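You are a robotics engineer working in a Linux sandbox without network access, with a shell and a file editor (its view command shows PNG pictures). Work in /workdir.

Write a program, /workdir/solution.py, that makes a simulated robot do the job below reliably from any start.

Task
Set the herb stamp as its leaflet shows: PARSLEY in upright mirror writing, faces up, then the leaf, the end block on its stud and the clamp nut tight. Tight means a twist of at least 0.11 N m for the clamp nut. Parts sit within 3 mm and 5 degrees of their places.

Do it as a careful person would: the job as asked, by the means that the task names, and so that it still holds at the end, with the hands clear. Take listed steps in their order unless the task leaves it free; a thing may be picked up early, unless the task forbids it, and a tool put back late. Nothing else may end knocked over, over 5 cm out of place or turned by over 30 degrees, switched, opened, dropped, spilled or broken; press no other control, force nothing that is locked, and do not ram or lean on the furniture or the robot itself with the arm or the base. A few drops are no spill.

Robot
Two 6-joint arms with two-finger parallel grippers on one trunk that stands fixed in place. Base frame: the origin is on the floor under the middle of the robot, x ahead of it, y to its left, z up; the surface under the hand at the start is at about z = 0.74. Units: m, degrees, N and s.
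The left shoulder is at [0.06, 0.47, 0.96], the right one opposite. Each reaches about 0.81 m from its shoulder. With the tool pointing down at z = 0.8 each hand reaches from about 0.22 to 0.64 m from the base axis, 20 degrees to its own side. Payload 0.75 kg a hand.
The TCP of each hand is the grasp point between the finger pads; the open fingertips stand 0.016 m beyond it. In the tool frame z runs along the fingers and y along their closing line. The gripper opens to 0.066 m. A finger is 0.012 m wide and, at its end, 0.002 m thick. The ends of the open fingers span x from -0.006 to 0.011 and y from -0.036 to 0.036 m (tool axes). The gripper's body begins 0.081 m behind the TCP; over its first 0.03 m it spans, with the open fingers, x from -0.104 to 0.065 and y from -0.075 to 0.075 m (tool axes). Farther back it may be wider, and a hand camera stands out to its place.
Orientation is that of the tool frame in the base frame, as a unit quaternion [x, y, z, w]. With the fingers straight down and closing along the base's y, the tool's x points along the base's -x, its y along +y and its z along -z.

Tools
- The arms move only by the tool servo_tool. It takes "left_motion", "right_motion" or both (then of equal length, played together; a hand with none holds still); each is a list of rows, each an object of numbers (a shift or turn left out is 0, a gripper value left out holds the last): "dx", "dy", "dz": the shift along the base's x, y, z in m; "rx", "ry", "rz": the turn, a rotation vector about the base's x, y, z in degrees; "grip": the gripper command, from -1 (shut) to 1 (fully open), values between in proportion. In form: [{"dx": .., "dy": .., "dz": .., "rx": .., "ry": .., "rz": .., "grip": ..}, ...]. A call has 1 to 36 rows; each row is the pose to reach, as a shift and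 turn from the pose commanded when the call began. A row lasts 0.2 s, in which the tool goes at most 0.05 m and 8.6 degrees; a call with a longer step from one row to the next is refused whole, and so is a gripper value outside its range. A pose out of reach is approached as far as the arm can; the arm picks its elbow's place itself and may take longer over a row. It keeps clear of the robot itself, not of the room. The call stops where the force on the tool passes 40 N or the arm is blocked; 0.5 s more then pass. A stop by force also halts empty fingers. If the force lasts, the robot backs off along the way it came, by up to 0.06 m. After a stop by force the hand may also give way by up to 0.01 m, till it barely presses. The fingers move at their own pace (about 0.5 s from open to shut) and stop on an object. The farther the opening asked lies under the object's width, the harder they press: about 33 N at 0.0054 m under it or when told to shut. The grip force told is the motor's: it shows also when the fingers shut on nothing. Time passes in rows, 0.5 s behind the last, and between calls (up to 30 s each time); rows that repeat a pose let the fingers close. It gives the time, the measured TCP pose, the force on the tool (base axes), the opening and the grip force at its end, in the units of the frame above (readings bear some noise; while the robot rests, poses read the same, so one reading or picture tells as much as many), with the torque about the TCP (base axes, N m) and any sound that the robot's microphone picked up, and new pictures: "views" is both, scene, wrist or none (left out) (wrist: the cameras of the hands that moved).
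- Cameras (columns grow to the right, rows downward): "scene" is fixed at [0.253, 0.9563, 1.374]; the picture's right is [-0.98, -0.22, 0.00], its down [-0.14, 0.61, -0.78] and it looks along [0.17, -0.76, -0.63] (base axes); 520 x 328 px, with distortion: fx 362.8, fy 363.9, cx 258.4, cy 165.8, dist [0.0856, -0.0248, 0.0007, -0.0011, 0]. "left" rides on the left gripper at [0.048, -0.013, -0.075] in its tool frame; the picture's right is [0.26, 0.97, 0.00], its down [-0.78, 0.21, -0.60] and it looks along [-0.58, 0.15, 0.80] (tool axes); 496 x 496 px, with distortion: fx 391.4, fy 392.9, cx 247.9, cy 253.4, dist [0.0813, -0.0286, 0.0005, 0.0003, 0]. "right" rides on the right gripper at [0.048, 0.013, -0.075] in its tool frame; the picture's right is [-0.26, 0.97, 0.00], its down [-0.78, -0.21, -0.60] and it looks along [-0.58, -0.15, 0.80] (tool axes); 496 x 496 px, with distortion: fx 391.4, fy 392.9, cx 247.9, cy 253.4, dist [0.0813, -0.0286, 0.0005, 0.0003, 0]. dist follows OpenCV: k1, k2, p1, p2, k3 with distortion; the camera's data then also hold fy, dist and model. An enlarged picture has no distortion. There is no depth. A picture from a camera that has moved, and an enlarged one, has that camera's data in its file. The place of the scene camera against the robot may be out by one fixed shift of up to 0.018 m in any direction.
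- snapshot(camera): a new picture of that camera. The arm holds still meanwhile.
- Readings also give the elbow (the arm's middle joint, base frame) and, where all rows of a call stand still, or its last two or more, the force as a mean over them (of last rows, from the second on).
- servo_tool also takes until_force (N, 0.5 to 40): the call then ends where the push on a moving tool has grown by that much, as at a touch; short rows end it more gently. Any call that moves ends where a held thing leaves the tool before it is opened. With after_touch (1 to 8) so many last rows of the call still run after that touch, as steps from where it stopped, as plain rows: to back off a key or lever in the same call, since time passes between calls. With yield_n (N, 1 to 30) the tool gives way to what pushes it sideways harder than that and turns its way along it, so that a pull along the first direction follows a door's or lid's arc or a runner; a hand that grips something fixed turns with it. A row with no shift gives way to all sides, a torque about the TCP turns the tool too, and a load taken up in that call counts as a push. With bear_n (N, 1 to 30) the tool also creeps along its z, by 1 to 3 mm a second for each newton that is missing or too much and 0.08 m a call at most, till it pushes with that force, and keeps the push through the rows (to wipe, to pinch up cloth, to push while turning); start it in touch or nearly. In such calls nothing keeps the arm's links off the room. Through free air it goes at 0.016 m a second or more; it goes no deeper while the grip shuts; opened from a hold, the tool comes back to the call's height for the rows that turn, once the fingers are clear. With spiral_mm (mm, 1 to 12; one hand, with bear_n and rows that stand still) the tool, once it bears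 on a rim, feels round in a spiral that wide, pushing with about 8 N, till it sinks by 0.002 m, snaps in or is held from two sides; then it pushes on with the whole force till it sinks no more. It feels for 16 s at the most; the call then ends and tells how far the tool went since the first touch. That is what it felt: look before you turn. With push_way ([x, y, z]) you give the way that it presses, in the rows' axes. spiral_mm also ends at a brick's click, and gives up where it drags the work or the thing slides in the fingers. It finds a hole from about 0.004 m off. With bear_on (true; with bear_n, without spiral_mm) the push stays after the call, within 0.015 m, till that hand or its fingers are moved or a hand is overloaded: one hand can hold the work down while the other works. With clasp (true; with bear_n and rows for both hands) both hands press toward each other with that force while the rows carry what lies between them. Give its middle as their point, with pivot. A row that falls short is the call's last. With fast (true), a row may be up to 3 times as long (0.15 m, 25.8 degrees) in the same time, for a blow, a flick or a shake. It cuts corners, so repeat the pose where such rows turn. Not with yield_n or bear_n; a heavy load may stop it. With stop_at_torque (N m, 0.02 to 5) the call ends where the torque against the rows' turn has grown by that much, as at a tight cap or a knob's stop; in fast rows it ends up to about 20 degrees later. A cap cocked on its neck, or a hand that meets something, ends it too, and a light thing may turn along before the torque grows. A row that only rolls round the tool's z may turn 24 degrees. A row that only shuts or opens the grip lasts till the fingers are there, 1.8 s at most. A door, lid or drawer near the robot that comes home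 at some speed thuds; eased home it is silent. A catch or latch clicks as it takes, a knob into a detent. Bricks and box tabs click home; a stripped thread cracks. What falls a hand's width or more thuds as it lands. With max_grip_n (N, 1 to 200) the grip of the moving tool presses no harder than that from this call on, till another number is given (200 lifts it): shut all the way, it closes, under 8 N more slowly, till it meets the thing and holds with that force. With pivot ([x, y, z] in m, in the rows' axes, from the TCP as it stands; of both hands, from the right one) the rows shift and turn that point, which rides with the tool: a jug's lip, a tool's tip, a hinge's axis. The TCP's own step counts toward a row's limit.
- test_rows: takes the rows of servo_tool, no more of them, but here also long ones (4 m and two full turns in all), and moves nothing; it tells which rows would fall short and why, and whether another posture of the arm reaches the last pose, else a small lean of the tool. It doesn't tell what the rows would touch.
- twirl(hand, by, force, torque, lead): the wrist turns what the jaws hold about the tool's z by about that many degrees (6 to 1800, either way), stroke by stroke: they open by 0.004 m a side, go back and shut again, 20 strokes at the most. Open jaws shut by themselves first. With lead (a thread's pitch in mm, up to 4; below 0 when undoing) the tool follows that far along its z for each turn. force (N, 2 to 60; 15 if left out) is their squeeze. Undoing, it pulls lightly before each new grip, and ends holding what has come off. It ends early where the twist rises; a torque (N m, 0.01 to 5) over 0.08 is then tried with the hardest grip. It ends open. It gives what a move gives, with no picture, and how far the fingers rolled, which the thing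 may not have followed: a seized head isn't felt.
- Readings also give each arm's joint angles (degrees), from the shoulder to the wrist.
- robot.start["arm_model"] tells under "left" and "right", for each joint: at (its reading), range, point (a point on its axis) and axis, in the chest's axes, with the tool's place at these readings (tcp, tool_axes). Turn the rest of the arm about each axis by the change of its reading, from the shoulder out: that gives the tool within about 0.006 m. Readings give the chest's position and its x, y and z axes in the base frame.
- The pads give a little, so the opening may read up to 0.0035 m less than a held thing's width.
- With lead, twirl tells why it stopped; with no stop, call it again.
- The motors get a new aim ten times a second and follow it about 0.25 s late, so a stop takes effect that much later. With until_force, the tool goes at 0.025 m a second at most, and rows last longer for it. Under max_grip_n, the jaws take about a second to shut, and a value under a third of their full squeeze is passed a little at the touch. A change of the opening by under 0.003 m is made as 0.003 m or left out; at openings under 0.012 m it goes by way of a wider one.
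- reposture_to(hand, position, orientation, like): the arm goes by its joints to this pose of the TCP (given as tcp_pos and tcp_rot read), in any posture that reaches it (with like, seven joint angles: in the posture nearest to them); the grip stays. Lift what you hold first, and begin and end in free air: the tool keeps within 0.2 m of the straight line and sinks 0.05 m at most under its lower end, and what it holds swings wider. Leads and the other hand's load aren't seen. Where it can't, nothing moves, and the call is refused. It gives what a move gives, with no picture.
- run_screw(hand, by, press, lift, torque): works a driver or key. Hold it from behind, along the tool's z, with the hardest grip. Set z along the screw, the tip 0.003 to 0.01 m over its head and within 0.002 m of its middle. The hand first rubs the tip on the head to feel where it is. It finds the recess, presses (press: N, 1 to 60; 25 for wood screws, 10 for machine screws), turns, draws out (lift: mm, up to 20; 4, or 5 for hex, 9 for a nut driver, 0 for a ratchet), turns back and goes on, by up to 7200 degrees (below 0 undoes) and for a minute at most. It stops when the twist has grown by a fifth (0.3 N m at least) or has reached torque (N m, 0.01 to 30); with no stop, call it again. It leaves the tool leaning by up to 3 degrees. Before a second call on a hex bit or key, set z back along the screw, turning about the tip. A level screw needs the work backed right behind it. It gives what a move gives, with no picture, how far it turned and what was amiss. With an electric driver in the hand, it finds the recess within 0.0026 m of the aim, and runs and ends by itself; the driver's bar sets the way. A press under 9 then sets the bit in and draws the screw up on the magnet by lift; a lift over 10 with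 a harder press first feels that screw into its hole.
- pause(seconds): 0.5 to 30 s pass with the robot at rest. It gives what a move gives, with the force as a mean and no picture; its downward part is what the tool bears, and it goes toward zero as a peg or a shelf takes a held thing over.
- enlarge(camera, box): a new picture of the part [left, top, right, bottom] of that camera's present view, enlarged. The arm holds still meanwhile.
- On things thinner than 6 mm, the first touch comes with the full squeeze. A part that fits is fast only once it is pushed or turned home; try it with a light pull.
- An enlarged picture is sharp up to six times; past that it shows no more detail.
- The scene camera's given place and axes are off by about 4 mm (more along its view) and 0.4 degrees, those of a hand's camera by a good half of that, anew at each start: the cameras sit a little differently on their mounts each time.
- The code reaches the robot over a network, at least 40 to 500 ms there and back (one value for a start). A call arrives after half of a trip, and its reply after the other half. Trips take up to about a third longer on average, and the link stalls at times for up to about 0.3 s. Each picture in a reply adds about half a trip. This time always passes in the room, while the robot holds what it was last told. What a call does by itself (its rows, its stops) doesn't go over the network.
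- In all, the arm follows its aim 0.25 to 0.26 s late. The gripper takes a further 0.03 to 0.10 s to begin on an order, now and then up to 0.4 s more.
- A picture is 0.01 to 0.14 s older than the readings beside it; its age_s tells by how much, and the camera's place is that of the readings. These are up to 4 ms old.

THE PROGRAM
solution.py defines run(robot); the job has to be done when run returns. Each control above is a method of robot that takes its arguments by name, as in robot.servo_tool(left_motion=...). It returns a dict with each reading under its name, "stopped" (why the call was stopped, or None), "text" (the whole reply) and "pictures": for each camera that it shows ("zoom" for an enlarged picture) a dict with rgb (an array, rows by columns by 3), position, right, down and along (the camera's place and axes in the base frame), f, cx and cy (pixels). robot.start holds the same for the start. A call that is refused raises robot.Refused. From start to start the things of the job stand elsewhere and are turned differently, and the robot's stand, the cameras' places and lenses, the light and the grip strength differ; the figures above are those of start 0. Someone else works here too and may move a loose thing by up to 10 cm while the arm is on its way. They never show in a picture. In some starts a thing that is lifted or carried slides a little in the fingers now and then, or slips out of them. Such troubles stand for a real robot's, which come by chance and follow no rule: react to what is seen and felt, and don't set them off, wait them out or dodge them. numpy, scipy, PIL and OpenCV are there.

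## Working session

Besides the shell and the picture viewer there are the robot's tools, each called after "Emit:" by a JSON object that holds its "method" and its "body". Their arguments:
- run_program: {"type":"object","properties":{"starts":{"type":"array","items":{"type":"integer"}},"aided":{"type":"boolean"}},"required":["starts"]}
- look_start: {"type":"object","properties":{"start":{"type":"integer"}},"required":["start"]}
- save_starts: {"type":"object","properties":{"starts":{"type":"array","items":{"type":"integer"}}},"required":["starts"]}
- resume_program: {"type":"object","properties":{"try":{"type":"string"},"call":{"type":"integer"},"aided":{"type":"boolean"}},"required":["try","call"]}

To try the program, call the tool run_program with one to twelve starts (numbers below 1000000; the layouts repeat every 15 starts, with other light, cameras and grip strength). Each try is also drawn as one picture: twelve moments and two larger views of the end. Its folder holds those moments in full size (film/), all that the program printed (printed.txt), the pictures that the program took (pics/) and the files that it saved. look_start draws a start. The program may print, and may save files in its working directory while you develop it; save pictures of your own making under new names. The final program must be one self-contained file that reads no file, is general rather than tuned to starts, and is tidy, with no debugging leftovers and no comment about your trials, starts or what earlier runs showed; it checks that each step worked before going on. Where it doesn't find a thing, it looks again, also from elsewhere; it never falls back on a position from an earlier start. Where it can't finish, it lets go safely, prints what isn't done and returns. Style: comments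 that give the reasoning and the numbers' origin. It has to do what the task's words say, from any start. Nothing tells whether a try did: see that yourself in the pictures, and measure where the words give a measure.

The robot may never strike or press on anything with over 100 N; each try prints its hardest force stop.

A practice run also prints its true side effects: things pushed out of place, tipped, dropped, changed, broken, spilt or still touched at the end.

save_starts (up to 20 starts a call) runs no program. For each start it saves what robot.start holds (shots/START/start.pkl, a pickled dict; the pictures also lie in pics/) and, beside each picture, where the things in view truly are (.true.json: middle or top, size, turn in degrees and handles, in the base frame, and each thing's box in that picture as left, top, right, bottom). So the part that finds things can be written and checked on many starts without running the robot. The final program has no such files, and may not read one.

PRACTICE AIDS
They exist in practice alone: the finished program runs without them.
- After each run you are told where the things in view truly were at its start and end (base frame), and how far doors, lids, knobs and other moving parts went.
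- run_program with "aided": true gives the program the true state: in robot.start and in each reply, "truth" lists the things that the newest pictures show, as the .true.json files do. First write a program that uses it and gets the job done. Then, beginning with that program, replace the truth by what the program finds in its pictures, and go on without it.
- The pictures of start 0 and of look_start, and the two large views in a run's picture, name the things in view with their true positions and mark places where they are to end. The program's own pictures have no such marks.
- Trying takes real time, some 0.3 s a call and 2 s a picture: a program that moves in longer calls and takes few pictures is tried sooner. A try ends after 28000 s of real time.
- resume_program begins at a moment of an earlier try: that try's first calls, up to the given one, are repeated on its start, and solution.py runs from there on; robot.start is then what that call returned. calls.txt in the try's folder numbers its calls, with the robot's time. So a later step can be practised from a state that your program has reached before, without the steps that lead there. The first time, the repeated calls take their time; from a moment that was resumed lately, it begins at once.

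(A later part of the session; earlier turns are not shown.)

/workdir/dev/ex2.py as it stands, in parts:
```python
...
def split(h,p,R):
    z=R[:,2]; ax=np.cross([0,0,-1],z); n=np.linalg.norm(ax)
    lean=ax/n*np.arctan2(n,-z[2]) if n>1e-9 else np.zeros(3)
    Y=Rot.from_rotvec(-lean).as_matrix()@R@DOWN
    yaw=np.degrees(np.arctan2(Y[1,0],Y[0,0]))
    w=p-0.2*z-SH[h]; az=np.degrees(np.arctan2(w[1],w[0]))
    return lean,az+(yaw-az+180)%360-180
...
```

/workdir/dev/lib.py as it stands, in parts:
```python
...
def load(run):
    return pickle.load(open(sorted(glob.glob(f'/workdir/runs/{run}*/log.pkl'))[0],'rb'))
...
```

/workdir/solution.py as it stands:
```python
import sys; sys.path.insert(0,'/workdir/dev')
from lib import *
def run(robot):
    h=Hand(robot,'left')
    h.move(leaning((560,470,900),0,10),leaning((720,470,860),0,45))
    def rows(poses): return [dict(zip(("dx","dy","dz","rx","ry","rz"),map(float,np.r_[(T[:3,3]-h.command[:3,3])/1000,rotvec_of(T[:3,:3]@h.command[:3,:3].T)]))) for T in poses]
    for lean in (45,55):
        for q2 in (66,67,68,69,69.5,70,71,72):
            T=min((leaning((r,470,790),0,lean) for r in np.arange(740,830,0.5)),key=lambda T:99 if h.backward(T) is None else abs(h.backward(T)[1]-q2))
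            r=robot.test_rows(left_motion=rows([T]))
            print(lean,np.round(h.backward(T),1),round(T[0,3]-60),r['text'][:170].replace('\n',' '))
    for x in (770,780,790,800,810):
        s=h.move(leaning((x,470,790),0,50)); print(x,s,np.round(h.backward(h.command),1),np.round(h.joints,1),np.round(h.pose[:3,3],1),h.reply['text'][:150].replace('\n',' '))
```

```bash
cd /workdir; cat dev/lib.py dev/rec.py dev/mont.py dev/survey_solution.py dev/sv.py dev/sv4.py dev/sv5.py dev/sv12.py dev/pl1.py; ls runs | head -80
```

```text
"""development: loads the program's sections into one namespace, and reads logs"""
import glob,pickle,os,sys
for _f in sorted(glob.glob('/workdir/src/[0-9]*.py')):
    exec(compile(open(_f).read(),_f,'exec'))
from mont import mont
from scipy.optimize import least_squares
def load(run):
    return pickle.load(open(sorted(glob.glob(f'/workdir/runs/{run}*/log.pkl'))[0],'rb'))
def raw_view(c):
    rgb=c['rgb']; clear=np.ones(rgb.shape[:2],np.float32)
    if 'dist' in c:
        K=np.array([[c['f'],0,c['cx']],[0,c['fy'],c['cy']],[0,0,1]]); K2=K.copy(); K2[1,1]=c['f']
        rgb=cv2.undistort(rgb,K,c['dist'],None,K2); clear=cv2.undistort(clear,K,c['dist'],None,K2)
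    A=Rotation.from_matrix(np.array([c['right'],c['down'],c['along']]).T).as_matrix()
    return View(rgb.astype(np.float32),c['f'],(c['cx'],c['cy']),frame(A,c['position']*1000),clear)
def shape_of(name):
    if name.startswith('letter') and name.endswith('block'): return BLOCKS[name.split()[1].upper()]
    return {'leaf block':BLOCKS['leaf'],'end block':END_BLOCK,'clamp nut':NUT,'thumb nut':THUMB_NUT,'stamp holder':HOLDER}.get(name)
def true_pose(t):
    return frame(turn(EZ*t['yaw']),(t['centre'][0]*1000,t['centre'][1]*1000,t['foot_top_z'][0]*1000))
def draw(view,fits,zoom=1,step=None):
    im=cv2.resize(np.clip(view.rgb[...,::-1],0,255).astype(np.uint8),None,fx=zoom,fy=zoom,interpolation=cv2.INTER_CUBIC)
    for f in fits:
        e,_=seen_edges(view,f.shape,f.pose,step or max(f.shape.step,4/zoom/view.scale_at(f.pose[:3,3])))
        for uv,k in zip(view.project(apply(f.pose,e[:,:3])),e[:,9]):
            cv2.circle(im,tuple(np.round(((uv+0.5)*zoom-0.5)*4).astype(int).tolist()),4,[(0,255,0),(255,0,255),(255,255,0),(0,255,255),(255,0,0)][int(k)],-1,cv2.LINE_AA,2)
    return im
def calibrate(items,names,rounds=4,reach=3,free=(1,1,1,1,1,1),slack=(30,30,30,10,10,10)):
    """items: [view, shape, pose]; names: [(object, attribute)] shared numbers to refine"""
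    for it in range(rounds):
        H=np.eye(len(names))*1e-2; g=np.zeros(len(names)); sup=[]
        for item in items:
            v,s,T=item[:3]
            f=fit_shape(v,s,T,slack,reach=reach); T=item[2]=f.pose; sup.append(f.support)
            eye=apply(inverse(T),v.eye); st=max(s.step,3/v.scale_at(T[:3,3]))
            e=s.edges(eye,st); ok=v.shows(apply(T,e[:,:3]))
            P,uv,n=edges_in_picture(v,T,e); off,cl=find_steps(v,uv,n,e[:,9],reach)
            w=cl*ok/(1+(off/(0.5*reach))**2)**2
            push=np.stack([((v.project(P+0.1*a)-uv)*n).sum(1)*10 for a in (EX,EY,EZ)],1)
            J=np.hstack([push,np.radians(np.cross(P-T[:3,3],push))]); Jp=[]
            for o,a in names:
                x=getattr(o,a); col=np.zeros(len(e))
                for d in (1e-4,-1e-4):
                    setattr(o,a,x+d); e2=s.edges(eye,st); setattr(o,a,x)
                    if len(e2)==len(e): col=((v.project(apply(T,e2[:,:3]))-uv)*n).sum(1)/d; break
                Jp.append(np.where(np.abs(col)>200,0,col))
            Jp=np.array(Jp).T; A=J.T@(J*w[:,None])+np.diag(1/np.array(slack,float)**2); B=J.T@(Jp*w[:,None])
            H+=Jp.T@(Jp*w[:,None])-B.T@np.linalg.solve(A,B); g+=Jp.T@(w*off)-B.T@np.linalg.solve(A,J.T@(w*off))
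        d=np.linalg.solve(H,g)
        for (o,a),x in zip(names,d): setattr(o,a,getattr(o,a)+x)
        print(' '.join('%s=%.2f(%.2f)'%(a,getattr(o,a),s) for (o,a),s in zip(names,np.sqrt(np.diag(np.linalg.inv(H))))),'support %.2f'%np.mean(sup))
def shift_search(v,s,T,radius=14):
    """crude: slide the shape in the picture to where the most edge strength is"""
    c=apply(T,(s.low+s.high)/2); p=v.patch(c,np.linalg.norm(s.high-s.low)/2+radius+5,2.0)
    e,_=seen_edges(p,s,T,1.5); P,uv,n=edges_in_picture(p,T,e)
    m=blur(p.map(s.stuff),1.5); g=np.dstack([cv2.Sobel(m,-1,1,0),cv2.Sobel(m,-1,0,1)])
    k=e[:,9]==RIM
    if k.sum()<5: return T
    D=np.array(list(itertools.product(np.arange(-2*radius,2*radius+1,1.5),repeat=2)))
    sc=np.tanh(-(sample(g,uv[k][None]+D[:,None])*n[k]).sum(2)*2).mean(1); d=D[np.argmax(sc)]/2
    return frame(T[:3,:3],T[:3,3]+p.pose[:3,:2]@d)
def noted(runs):
    for run in runs:
        log=load(run); T={}
        for i,(n,kw,r) in enumerate(log):
            for t in r.get('truth') or []: T[t['name']]=t
            if n=='note':
                z=log[i+1][2].get('pictures',{}).get('zoom') if log[i+1:] and log[i+1][0]=='enlarge' else None
                yield run,T[kw],list(log[i-1][2]['pictures'].values())[0],z
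"""development: a robot that logs its calls"""
import pickle
class Rec:
    def __init__(s,robot):
        s.r=robot; s.start=robot.start; s.Refused=robot.Refused; s.log=[('start',{},robot.start)]; s.truth={}; s.take(robot.start)
    def take(s,r):
        for t in r.get('truth') or []: s.truth[t['name']]=t
    def __getattr__(s,name):
        def f(**kw):
            r=getattr(s.r,name)(**kw); s.log.append((name,kw,r)); s.take(r); return r
        return f
    def note(s,*a): s.log.append(('note',a,{}))
    def save(s): pickle.dump(s.log,open('log.pkl','wb'))
import sys,cv2,numpy as np,glob
def mont(ims,cols,out,size=None,flip=False):
    ims=[i[::-1,::-1] if flip else i for i in ims]
    if size: ims=[cv2.resize(i,(size,int(round(size*i.shape[0]/i.shape[1]))),interpolation=cv2.INTER_AREA) for i in ims]
    h=max(i.shape[0] for i in ims); w=max(i.shape[1] for i in ims)
    rows=(len(ims)+cols-1)//cols
    M=np.zeros((rows*h,cols*w,3),np.uint8)
    for k,i in enumerate(ims):
        if i.ndim==2: i=np.dstack([i]*3)
        M[k//cols*h:k//cols*h+i.shape[0],k%cols*w:k%cols*w+i.shape[1]]=i
    cv2.imwrite(out,M)
if __name__=='__main__':
    run,cols,size=sys.argv[1],int(sys.argv[2]),int(sys.argv[3])
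    ims=[]
    for n in sys.argv[4:]:
        f=sorted(glob.glob(f'/workdir/runs/{run}*/pics/{int(n):03d}_*.png'))
        f=[x for x in f if 'scene' not in x] or f
        i=cv2.imread(f[0])
        if 'scene' not in f[0]: i=i[::-1,::-1].copy()
        cv2.putText(i,n,(5,20),0,0.7,(0,255,0),2); ims.append(i)
    mont(ims,cols,'/workdir/tmp/m.png',size)
import sys; sys.path.insert(0,'/workdir/dev')
from lib import *
from rec import Rec
def run(robot):
    robot=Rec(robot); hands=[Hand(robot,s) for s in('left','right')]
    cells=np.array([(x,y,TABLE+15) for x in range(260,801,20) for y in range(-480,661,20)],float)
    cells=cells[np.min([np.hypot(*(cells-h.shoulder)[:,:2].T) for h in hands],0)<745]
    C=[]
    for h in hands:
        clear=cv2.erode(h.clear_of_fingers(66),disc(25),borderValue=0)
        for b,r,yo,lean in itertools.product(range(-90,91,10),range(240,600,50),(-50,-25,0,25,50),(-20,-5,10)):
            p=h.shoulder*(1,1,0)+turn(EZ*b)@(r,0,980); T=tool(p,b+yo,turn(EZ*(b+yo))@(0,-lean,0))
            if not(240<p[0]<600) or h.spare(T)<3: continue
            v=View(None,h.f,h.centre,T@h.mount,clear); d=cells-v.eye; n=np.linalg.norm(d,axis=1)
            C.append((h,T,v.shows(cells)&(n<430)&(-d[:,2]/n>np.cos(np.radians(45)))))
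    M=np.array([c[2] for c in C]); left=np.ones(len(cells),bool); out=[]
    while True:
        g=(M&left).sum(1); k=g.argmax()
        if g[k]<8: break
        left&=~M[k]; out.append(C[k])
    shots=[]
    hands[0].move(tool((260,600,980),0))
    for h in hands[::-1]:
        for _,T,_ in sorted([c for c in out if c[0] is h],key=lambda c:-abs(c[1][1,3]-h.shoulder[1])*0+c[1][1,3]*(-1 if h.side=='right' else 1)):
            h.move(T); shots.append((h.side,h.shoot()))
        h.move(tool((260,np.sign(h.shoulder[1])*600,980),0))
    pickle.dump((robot.start,[(s,(np.round(a).astype(np.uint8),b,c)) for s,(a,b,c) in shots],robot.truth),open('survey.pkl','wb'))
from lib import *
class Fake:
    def __init__(s,start): s.start=start
def survey(n):
    start,shots,truth=pickle.load(open(f'/workdir/runs/014_start{n}/survey.pkl','rb'))
    hands={s:Hand(Fake(start),s) for s in('left','right')}
    shots=[(s,(a.astype(np.float32),b,c)) for s,(a,b,c) in shots]
    return start,hands,shots,truth
if __name__=='__main__':
    n=int(sys.argv[1]); start,hands,shots,truth=survey(n)
    for s,h in hands.items():
        m0=h.mount.copy(); ok=h.calibrate_camera([x for k,x in shots if k==s]); print(s,ok,np.round((inverse(m0)@h.mount)[:3,3],1),np.round(h.gains,2))
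    ims=[np.clip(hands[s].develop(x).rgb[...,::-1],0,255).astype(np.uint8) for s,x in shots]
    mont(ims,5,'/workdir/tmp/m.png',380,True)
    for k,t in truth.items(): print(k,np.round(np.array(t['centre'])*1000),t.get('yaw'),t.get('size'))
from sv import *
import time
R=FaceReader()
class Mark:
    def __init__(s,name): s.name=name; s.level=(TABLE+8,4.0) if name in 'TFVB' else (TABLE,0.5)
def prepared(n):
    start,hands,shots,truth=survey(n)
    for s,h in hands.items(): h.calibrate_camera([x for k,x in shots if k==s])
    C=Calibration(list(hands.values())); M={k:Mark(k) for k in BLOCKS}
    for i,(s,x) in enumerate(shots):
        v=hands[s].develop(x)
        for f in R.standing_blocks(v):
            if f.merit>0.88: C.add(v,f,M[f.shape.name])
    mid=C.solve()
    return start,hands,shots,truth,C,mid
if __name__=='__main__':
  for n in map(int,sys.argv[1:]):
    start,hands,shots,truth,C,mid=prepared(n)
    T={shape_of(k).name:true_pose(t) for k,t in truth.items() if isinstance(shape_of(k),Block)}
    E=np.array([p-apply(T[m.name],EZ*Block.body) for m,p in mid.items()])
    res=np.array([apply(h.forward(j+h.offsets)@h.mount,s)-mid[m] for h,j,s,m in C.sightings])
    print(n,'err mean',np.round(E.mean(0),1),'sd',np.round(E.std(0),1),'res',np.round(res.std(0),1),[sum(s[0] is h for s in C.sightings) for h in C.hands])
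    for h in C.hands:
        q=h.backward(tool((400,np.sign(h.shoulder[1])*200,770),0)); J=np.stack([rotvec_of(h.forward(q+0.01*e)[:3,:3]@h.forward(q)[:3,:3].T)*100 for e in np.eye(6)],1)
        print('    ',h.side,np.round(h.offsets,1),np.round(np.sqrt(np.diag(h.offset_doubt)),1),'tilt sd',np.round(np.sqrt(np.diag(J@h.offset_doubt@J.T)),2))
from sv4 import *
import os
def cached(n):
    f=f'/workdir/tmp/prep{n}.pkl'
    if not os.path.exists(f):
        start,hands,shots,truth,C,mid=prepared(n)
        pickle.dump(({s:(h.mount,h.gains,h.offsets) for s,h in hands.items()},{m.name:p for m,p in mid.items()}),open(f,'wb'))
    start,hands,shots,truth=survey(n); a,mid=pickle.load(open(f,'rb'))
    for s,h in hands.items(): h.mount,h.gains,h.offsets=a[s]
    return hands,[hands[s].develop(x) for s,x in shots],truth,mid
if __name__=='__main__':
  for n in map(int,sys.argv[1:]):
    hands,V,truth,mid=cached(n); t0=time.time()
    G=Grid((230,-500),(830,680),1.0); G2=Grid((200,-500),(830,680),0.5)
    def show(name,found):
        t=np.array(truth[name]['centre'])*1000 if name in truth else np.zeros(3)
        return ' '.join('%.2f%s'%(s,'*' if flat_distance(p[:3,3],t)<28 else '') for s,p in found)
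    lying=[k for k,t in truth.items() if isinstance(shape_of(k),Block) and t['centre'][2]<0.753]
    print(n,'holder',show('stamp holder',search(V,G2,HOLDER,resting(HOLDER,EZ),np.arange(0,180,3),2)),
      '| end',show('end block',search(V,G,END_BLOCK,resting(END_BLOCK,EZ),np.arange(0,180,7.5),3)),
      '| nut',show('clamp nut',search(V,G,NUT,resting(NUT,EZ),[0],5)),
      '| lie',show((lying+[''])[0],search(V,G,BARE_BLOCK,resting(BARE_BLOCK,EX),np.arange(0,180,10),4)),'t %.1f'%(time.time()-t0))
from sv5 import *
for n in map(int,sys.argv[1:]):
    hands,V,truth,mid=cached(n); B=Bench(); t0=time.time()
    for v in V:
        for f in B.standing(v): B.blocks[f.shape.name].pose=f.pose
    T={shape_of(k).name:t for k,t in truth.items() if shape_of(k) is not None}; o=[]
    for t in [B.holder,B.end_block,B.nut]+[p for p in B.parts[:8] if p.pose is None]:
        if t is B.nut:
            F=[f for v in V for f in B.sightings(v,t,np.array([520,100,0.]),650,False)]
            o.append(' '.join('%.0f/%.0f%s'%(f.raised*1000,f.merit*100,'*' if flat_distance(f.pose[:3,3],np.array(T[t.name]['centre'])*1000)<40 else '') for f in sorted(F,key=lambda f:f.raised) if flat_distance(f.pose[:3,3],np.array(T[t.name]['centre'])*1000)>40))
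        if not B.find(t,V,np.array([520,100,0.]),650): o.append(t.name+' NOT FOUND'); continue
        tt=T[t.name]; o.append('%s d %.0f dyaw %.0f'%(t.name,flat_distance(t.middle,np.array(tt['centre'])*1000),wrap(heading(t.pose[:3,0])-tt['yaw']) if t is not B.nut else len(B.thumb_nuts))+(' z %s'%np.round(t.pose[:3,2],1) if isinstance(t.shape,Block) else ''))
    print(n,'t %.0f'%(time.time()-t0),' | '.join(o))
from sv5 import *
import json
def truth_bench(k):
    """bench from the truth of layout k"""
    T={}
    for f in glob.glob(f'/workdir/shots/{k}/pics/*.true.json')+glob.glob(f'/workdir/shots/{k}/*.true.json'):
        j=json.load(open(f)); 
        for t in (j if isinstance(j,list) else j.get('things',j.get('truth'))): T[t['name']]=t
    B=Bench(); F=Floor.__new__(Floor); F.bare=np.ones(F.grid.xy.shape[:2],np.uint8); B.floor=F; all_={t.name:t for t in [*B.blocks.values(),B.holder,B.end_block,B.nut]}
    for name,t in T.items():
        s=shape_of(name); c=np.array(t['centre'])*1000
        if s is not None and s.name in all_:
            th=all_[s.name]; th.pose=true_pose(t)
            if t['tilt']>45: th.pose=frame(turn(EZ*t['yaw']),(c[0],c[1],0))@resting(s,EX if c[2]<750 else EY)
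        else:
            h=np.array(t['size'])*500+5; m=np.zeros(F.bare.shape,np.float32); paint(m,F.grid.cells(corners(-h,h)@turn(EZ*t['yaw']).T+c),1); F.bare[m>0]=0
    return B
def picture(B,extra=()):
    G=Floor.grid; im=np.dstack([np.clip(255-B.floor.heights(B.known())*5,0,255).astype(np.uint8)]*3).copy()
    for y in(470,-470): cv2.circle(im,tuple(G.cells((60,y)).astype(int).tolist()),int(FAR*G.scale),(255,200,0),1)
    for a,b,c in extra: cv2.line(im,tuple(G.cells(a).astype(int).tolist()),tuple(G.cells(b).astype(int).tolist()),c,2)
    return np.rot90(im)[:,::-1][:,40:600].copy()
if __name__=='__main__':
  ims=[]; start=pickle.load(open('/workdir/shots/0/start.pkl','rb')); H=[Hand(Fake(start),s) for s in('left','right')]
  for k in map(int,sys.argv[1:]):
    B=truth_bench(k); P=Planner(B,H); t0=time.time(); o=[]; ex=[]
    for h in H:
        aw=awkwardness(h,B.holder.pose[:2,3],heading(B.holder.pose[:3,0])); r=P.dragging(h) if aw>0 else (0,None,None,[])
        n=sum(beyond_reach(h,p.middle[:2])>25 for p in B.parts if p.pose is not None); o.append((0.4*r[0]+100*n,h,r,n))
    _,h,r,n=min(o,key=lambda x:x[0]); txt='%d %s costs %s ferries %d'%(k,h.side,[round(x[0]) if x[0]<1e9 else None for x in o],n)
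    if r[1] is not None:
        txt+=' drag by %s lean %d along %d way %s awk %.0f'%(r[1].hand.side,r[1].lean,r[1].along,[p.name for p in r[3]],awkwardness(h,r[2][-1][:2,3],heading(r[2][-1][:3,0])))
        ex+=[(apply(p,(-103,0,0)),apply(p,(103,0,0)),(0,0,255) if i==3 else (150,150,255)) for i,p in enumerate(r[2][3::3])]
    txt+=' t %.0f'%(time.time()-t0); t0=time.time(); old=B.holder.pose
    if r[1] is not None: B.holder.pose=r[2][-1]
    for p in B.parts:
        if p.pose is None: txt+=' (%s?)'%p.name; continue
        g=P.setting_grasp(p,h)
        if g is None or g.cost>150:
            c,g,T=P.ferrying(p,h)
            if g is None: txt+=' %s:NONE'%p.name; continue
            e=middle_of(p.shape,T@g.hold); txt+=' %s:%s%d/%d%s'%(p.name[:4],g.hand.side[0],g.lean,c,'!' if beyond_reach(h,e[:2])>20 else '')+('' if p.upright else '(up %.2f)'%(T@g.hold)[2,2]); ex.append((p.middle,e,(0,160,0)))
    B.holder.pose=old; print(txt,'t %.0f'%(time.time()-t0)); ims.append(picture(B,ex))
  mont(ims,3,f'/workdir/tmp/m{sys.argv[1]}.png')
002_start1
003_start0
004_start0
005_start14
005_start8
006_start14
007_start0
007_start10
007_start13
007_start2
007_start5
007_start7
008_start0
009_start0
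010_start0
011_start0
012_start10
013_start7
014_start105
014_start106
014_start107
014_start108
014_start109
014_start110
014_start111
014_start112
014_start113
014_start114
014_start115
014_start116
015_start7
```

```bash
cd /workdir; ls start0/pics shots/0 shots/0/pics; ls runs/012_start10 runs/012_start10/* | head -60; cat runs/012_start10/calls.txt | head -80; ls tmp | head -50
```

```text
shots/0:
pics
start.pkl

shots/0/pics:
000_left.json
000_left.png
000_left.true.json
000_right.json
000_right.png
000_right.true.json
000_scene.json
000_scene.png
000_scene.true.json

start0/pics:
000_left.json
000_left.png
000_right.json
000_right.png
000_scene.json
000_scene.png
runs/012_start10/calls.txt
runs/012_start10/film.png
runs/012_start10/log.pkl
runs/012_start10/printed.txt
runs/012_start10/solution.py

runs/012_start10:
calls.txt
film
film.png
log.pkl
pics
printed.txt
solution.py

runs/012_start10/film:
00_0s.png
01_13s.png
02_26s.png
03_37s.png
04_50s.png
05_65s.png
06_87s.png
07_98s.png
08_111s.png
09_137s.png
10_251s.png
11_300s.png

runs/012_start10/pics:
000_left.json
000_left.png
000_right.json
000_right.png
000_scene.json
000_scene.png
002_right.json
002_right.png
004_right.json
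004_right.png
007_right.json
007_right.png
008_right.json
008_right.png
010_right.json
010_right.png
011_right.json
011_right.png
014_right.json
014_right.png
021_left.json
021_left.png
022_left.json
022_left.png
025_left.json
025_left.png
026_left.json
026_left.png
028_left.json
028_left.png
1 3.1 s servo_tool
2 7.4 s servo_tool
3 11.1 s servo_tool
4 13.0 s servo_tool
5 14.5 s servo_tool
6 18.1 s servo_tool
7 21.2 s servo_tool
8 26.3 s servo_tool
9 29.1 s servo_tool
10 31.7 s servo_tool
11 36.8 s servo_tool
12 38.9 s servo_tool
13 43.8 s servo_tool
14 46.7 s servo_tool
15 50.4 s servo_tool
16 52.2 s servo_tool
17 53.7 s servo_tool
18 57.2 s servo_tool
19 61.6 s servo_tool
20 64.5 s servo_tool
21 66.4 s servo_tool
22 68.2 s servo_tool
23 70.1 s servo_tool
24 72.0 s servo_tool
25 80.9 s servo_tool
26 83.0 s servo_tool
27 84.8 s servo_tool
28 87.3 s servo_tool
29 92.5 s servo_tool
30 96.1 s servo_tool
31 98.0 s servo_tool
32 99.5 s servo_tool
33 103.2 s servo_tool
34 108.1 s servo_tool
35 110.9 s servo_tool
36 113.0 s servo_tool
37 114.9 s servo_tool
38 116.8 s servo_tool
39 118.7 s servo_tool
40 136.9 s servo_tool
41 188.1 s twirl
42 188.5 s snapshot
43 250.6 s twirl
44 251.0 s snapshot
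45 296.5 s twirl
46 296.9 s snapshot
47 299.6 s servo_tool
a.png
all_scene.png
b.png
candsa.pkl
candsb.pkl
err.pkl
glyph_soft.pkl
glyphs.txt
m.png
m0.png
m9.png
prep105.pkl
prep106.pkl
prep107.pkl
prep108.pkl
prep109.pkl
prep110.pkl
prep111.pkl
prep112.pkl
prep113.pkl
prep114.pkl
prep115.pkl
prep116.pkl
```

View /workdir/start0/pics/000_scene.png

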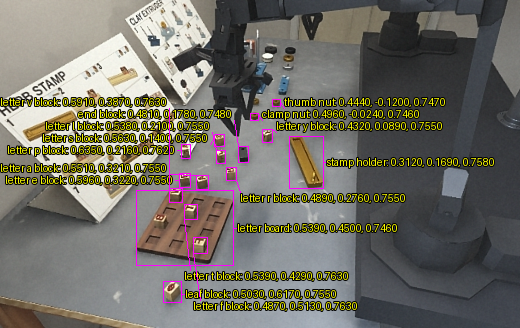

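```bash
cd /workdir; cat runs/012_start10/solution.py; cat runs/012_start10/printed.txt | cut -c1-260 | tail -50
```

```text
import sys; sys.path.insert(0,'/workdir/dev')
from lib import *
from rec import Rec
np.set_printoptions(suppress=True,linewidth=200,precision=2)
def run(robot):
    robot=Rec(robot)
    try: work(robot)
    finally: robot.save()
def work(robot):
    L,R=Arm(robot,'left'),Arm(robot,'right')
    def tr(n): t=robot.truth[n]; return np.array(t['centre'])*1000,t['yaw']
    def show(a,tag,n): print(tag,a.pose[:3,3],'F',a.force,a.reply[a.side+'_torque'],'w %.1f %.1f'%(a.opening,a.squeeze),tr(n),robot.truth[n]['tilt'])
    L.move(tool((330,400,950),0))
    c,y=tr('stamp holder'); y=R.bearing(c)+(y-R.bearing(c)+90)%180-90; dy=y-tr('stamp holder')[1]
    R.move(tool((*c[:2],860),y),opening=60,views='wrist'); R.move(tool((*c[:2],759),y),pace=12,views='wrist'); show(R,'at holder','stamp holder')
    R.grip(0); R.grip(0,views='wrist'); show(R,'gripped','stamp holder')
    R.move(tool((*c[:2],830),y),pace=10,views='wrist'); show(R,'lifted','stamp holder')
    R.move(tool((260,60,830),-90+dy),pace=20,views='wrist'); show(R,'carried','stamp holder')
    R.move(tool((260,60,757),-90+dy),pace=8,views='wrist'); show(R,'down','stamp holder')
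    R.grip(60); R.move(tool((260,60,860),-90+dy),views='wrist'); show(R,'left','stamp holder')
    R.move(tool((300,-400,950),0))
    for n,z in (('end block',760),('clamp nut',758)):
        c,y=tr(n)
        if n=='clamp nut': y=0
        L.move(tool((*c[:2],850),y),opening=46,views='wrist'); L.move(tool((*c[:2],z),y),pace=12,views='wrist'); show(L,'at',n)
        L.grip(0); L.grip(0,views='wrist'); show(L,'gripped',n)
        L.move(tool((*c[:2],830),y),pace=10,views='wrist'); show(L,'lifted',n)
        h,hy=tr('stamp holder'); stud=h+turn(EZ*hy)@(-83,0,0); goal=stud+(turn(EZ*hy)@(12,0,0) if n=='end block' else 0); goal[2]=775+3+(8 if n=='end block' else 6)
        L.move(tool((*goal[:2],830),hy),views='wrist')
        for k in range(5):
            c,y=tr(n); d=goal-c
            if k==0: d[2]+=8
            L.move(frame(turn(EZ*wrap(hy-y)*(n=='end block'))@L.pose[:3,:3],L.pose[:3,3]+d),pace=8,views='wrist'); show(L,'servo',n); print('   ',goal-tr(n)[0])
        r=robot.servo_tool(left_motion=[{}]*3,bear_n=5,spiral_mm=4,views='wrist'); L.read(r); L.forget_command(); print(r['text']); show(L,'spiral',n)
        if n=='end block':
            L.move(shift(z=751+4-tr(n)[0][2]-1)@L.pose,pace=4,views='wrist'); show(L,'pushed',n)
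            L.grip(40); L.move(shift(z=70)@L.pose,views='wrist'); show(L,'left',n)
    for k in range(3):
        r=robot.twirl(hand='left',by=720,force=20,torque=0.2,lead=1.25); L.read(r); L.forget_command(); print(r['text'][:600])
        robot.snapshot(camera='left'); show(L,'twirled',n); print(tr('stamp holder'),robot.truth[n])
    L.move(shift(z=70)@L.pose,views='wrist'); show(L,'left',n)
right_tcp_rot: [0.0, 1.0, 0.008, 0.005]
right_wrist_force: [0.1, -0.6, 0.0]
right_mean force: [-0.17, -0.23, 0.06]
right_torque: [0.0, -0.01, -0.04]
right_gripper_width: 0.0598
right_grasp_force: 0.1
right_jo
twirled [289.72 135.27 782.38] F [-0.1  0.9 -0.5] [0.01, 0.01, 0.04] w 38.6 0.1 (array([287., 136., 775.]), -39.0) 0
(array([286.,  53., 758.]), -91.0) {'name': 'clamp nut', 'centre': [0.287, 0.136, 0.775], 'size': [0.026, 0.026, 0.012], 'yaw': -39.0, 'tilt': 0, 'foot_top_z': [0.769, 0.782]}
time_s: 250.6
left_tcp_pos: [0.2929, 0.1313, 0.7779]
left_tcp_rot: [0.989, 0.15, 0.007, 0.001]
left_wrist_force: [0.0, 0.3, -0.4]
left_mean force: [0.39, -1.08, -0.6]
left_torque: [-0.03, 0.04, -0.04]
left_gripper_width: 0.0384
left_grasp_force: 0.1
left_joint angles: [55.8, 29.5, 0.0, 106.2, -1.0, 43.8, -106.4]
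left_elbow: [0.1718, 0.3049, 1.1921]
right_tcp_pos: [0.3191, -0.403, 0.9557]
right_tcp_rot: [0.0, 1.0, 0.008, 0.005]
right_wrist_force: [-0.1, 0.3, 0.6]
right_mean force: [-0.03, 0.15, 0.06]
right_torque: [0.03, 0.02, -0.04]
right_gripper_width: 0.0598
right_grasp_force: 0.1
right_join
twirled [292.97 131.24 777.75] F [ 0.   0.3 -0.4] [-0.03, 0.04, -0.04] w 38.4 0.1 (array([291., 131., 773.]), 12.0) 0
(array([288.,  48., 758.]), -92.0) {'name': 'clamp nut', 'centre': [0.291, 0.131, 0.773], 'size': [0.026, 0.026, 0.012], 'yaw': 12.0, 'tilt': 0, 'foot_top_z': [0.767, 0.779]}
time_s: 296.5
left_tcp_pos: [0.2937, 0.1251, 0.7765]
left_tcp_rot: [0.331, 0.944, 0.007, 0.008]
left_wrist_force: [-0.3, -0.2, 1.9]
left_mean force: [-0.91, 0.75, 3.28]
left_torque: [0.01, 0.01, 0.02]
left_gripper_width: 0.0
left_grasp_force: 24.8
left_joint angles: [56.4, 30.5, 0.0, 104.4, -1.5, 44.8, 18.8]
left_elbow: [0.173, 0.2999, 1.1881]
right_tcp_pos: [0.3191, -0.403, 0.9557]
right_tcp_rot: [0.0, 1.0, 0.008, 0.005]
right_wrist_force: [0.6, 0.2, 0.4]
right_mean force: [0.12, 0.02, -0.03]
right_torque: [0.0, 0.0, 0.01]
right_gripper_width: 0.0598
right_grasp_force: 0.0
right_joint angles:
twirled [293.76 125.   776.43] F [-0.3 -0.2  1.9] [0.01, 0.01, 0.02] w 0.0 24.8 (array([307., 113., 772.]), 77.0) 0
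(array([297.,  31., 758.]), -97.0) {'name': 'clamp nut', 'centre': [0.307, 0.113, 0.772], 'size': [0.026, 0.026, 0.012], 'yaw': 77.0, 'tilt': 0, 'foot_top_z': [0.766, 0.778]}
left [293.3  124.25 846.85] F [-0.8 -0.5 -1.1] [0.0, 0.02, 0.03] w 0.0 25.4 (array([307., 113., 772.]), 77.0) 0
```

View /workdir/runs/012_start10/film.png

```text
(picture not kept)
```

```bash
cd /workdir/dev; cat > /tmp/a.py <<'E'
import sys; sys.path.insert(0,'/workdir/dev')
from lib import *
import json
log=load('012')
for n,kw,r in log:
    if n=='twirl' or 'spiral_mm' in kw:
        print(n,{k:v for k,v in r.items() if not k.startswith(('left_','right_','chest')) and k not in('pictures','truth','text')})
        print('   ',[l for l in r['text'].split('\n') if not l.startswith(('left_','right_','chest','time'))])
T={}
for k in range(15):
    for f in glob.glob(f'/workdir/shots/{k}/pics/*.true.json'):
        j=json.load(open(f))
        for t in (j if isinstance(j,list) else j.get('things',j.get('truth'))): T.setdefault(t['name'],[]).append(t)
for n,L in T.items():
    c=np.array([t['centre'] for t in L]); print(n,L[0]['size'],'top',max(t['foot_top_z'][1] for t in L),'x',c[:,0].min(),c[:,0].max(),'y',c[:,1].min(),c[:,1].max())
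E
python /tmp/a.py
```

```text
servo_tool {'stopped': 'stopped in row 3 (left hand): it sank and bears again, or is held from two sides; the commanded pose is now the measured one', 'time_s': 80.9, "left joints allow a turn about the tool's z of": [130.0, -210.0], 'the left tool went since the first touch': [-0.002, 0.0033, -0.0241], 'stops so far': 1, 'stopped in row 3 (left hand)': 'it sank and bears again, or is held from two sides; the commanded pose is now the measured one'}
    ["left joints allow a turn about the tool's z of: [130.0, -210.0]", 'the left tool went since the first touch: [-0.002, 0.0033, -0.0241]', 'stops so far: 1', 'stopped in row 3 (left hand): it sank and bears again, or is held from two sides; the commanded pose is now the measured one']
servo_tool {'stopped': None, 'time_s': 136.9, "left joints allow a turn about the tool's z of": [140.0, -210.0], 'the left tool went since the first touch': [-0.0036, 0.0037, -0.0033], 'stops so far': 1}
    ["left joints allow a turn about the tool's z of: [140.0, -210.0]", 'the left tool went since the first touch: [-0.0036, 0.0037, -0.0033]', 'stops so far: 1']
twirl {'stopped': None, 'time_s': 188.1, 'stops so far': 1, 'fingers rolled': 720.0, 'strokes': 6}
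    ['stops so far: 1', 'fingers rolled: 720.0', 'strokes: 6']
twirl {'stopped': None, 'time_s': 250.6, 'stops so far': 1, 'fingers rolled': 654.0, 'strokes': 8}
    ['stops so far: 1', 'fingers rolled: 654.0', 'strokes: 8']
twirl {'stopped': 'the grip shut on nothing', 'time_s': 296.5, 'stops so far': 1, 'fingers rolled': 276.0, 'strokes': 3}
    ['stops so far: 1', 'fingers rolled: 276.0', 'strokes: 3', 'stopped: the grip shut on nothing']
stamp holder [0.206, 0.038, 0.035] top 0.775 x 0.312 0.564 y -0.29 0.169
letter e block [0.017, 0.022, 0.03] top 0.769 x 0.331 0.784 y -0.143 0.503
letter s block [0.017, 0.022, 0.03] top 0.769 x 0.333 0.684 y -0.02 0.364
letter a block [0.017, 0.022, 0.03] top 0.777 x 0.346 0.784 y -0.143 0.475
letter p block [0.017, 0.022, 0.03] top 0.776 x 0.341 0.686 y -0.133 0.253
leaf block [0.017, 0.022, 0.03] top 0.769 x 0.323 0.712 y -0.178 0.617
letter y block [0.017, 0.022, 0.03] top 0.769 x 0.299 0.682 y -0.168 0.36
letter r block [0.017, 0.022, 0.03] top 0.769 x 0.295 0.741 y -0.216 0.433
letter l block [0.017, 0.022, 0.03] top 0.769 x 0.297 0.69 y -0.114 0.328
end block [0.052, 0.022, 0.016] top 0.756 x 0.325 0.604 y -0.374 0.293
clamp nut [0.026, 0.026, 0.012] top 0.752 x 0.396 0.608 y -0.308 0.174
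letter t block [0.017, 0.022, 0.03] top 0.777 x 0.539 0.639 y 0.129 0.429
letter f block [0.017, 0.022, 0.03] top 0.777 x 0.487 0.587 y 0.113 0.513
letter board [0.176, 0.16, 0.013] top 0.753 x 0.539 0.639 y 0.15 0.45
letter v block [0.017, 0.022, 0.03] top 0.777 x 0.591 0.691 y 0.087 0.387
thumb nut [0.028, 0.028, 0.015] top 0.755 x 0.444 0.514 y -0.52 -0.12
letter b block [0.017, 0.022, 0.03] top 0.777 x 0.591 0.691 y 0.171 0.371
press screw [0.025, 0.025, 0.065] top 0.809 x 0.619 0.619 y -0.51 -0.51
screw holder [0.06, 0.06, 0.034] top 0.774 x 0.619 0.619 y -0.51 -0.51
```

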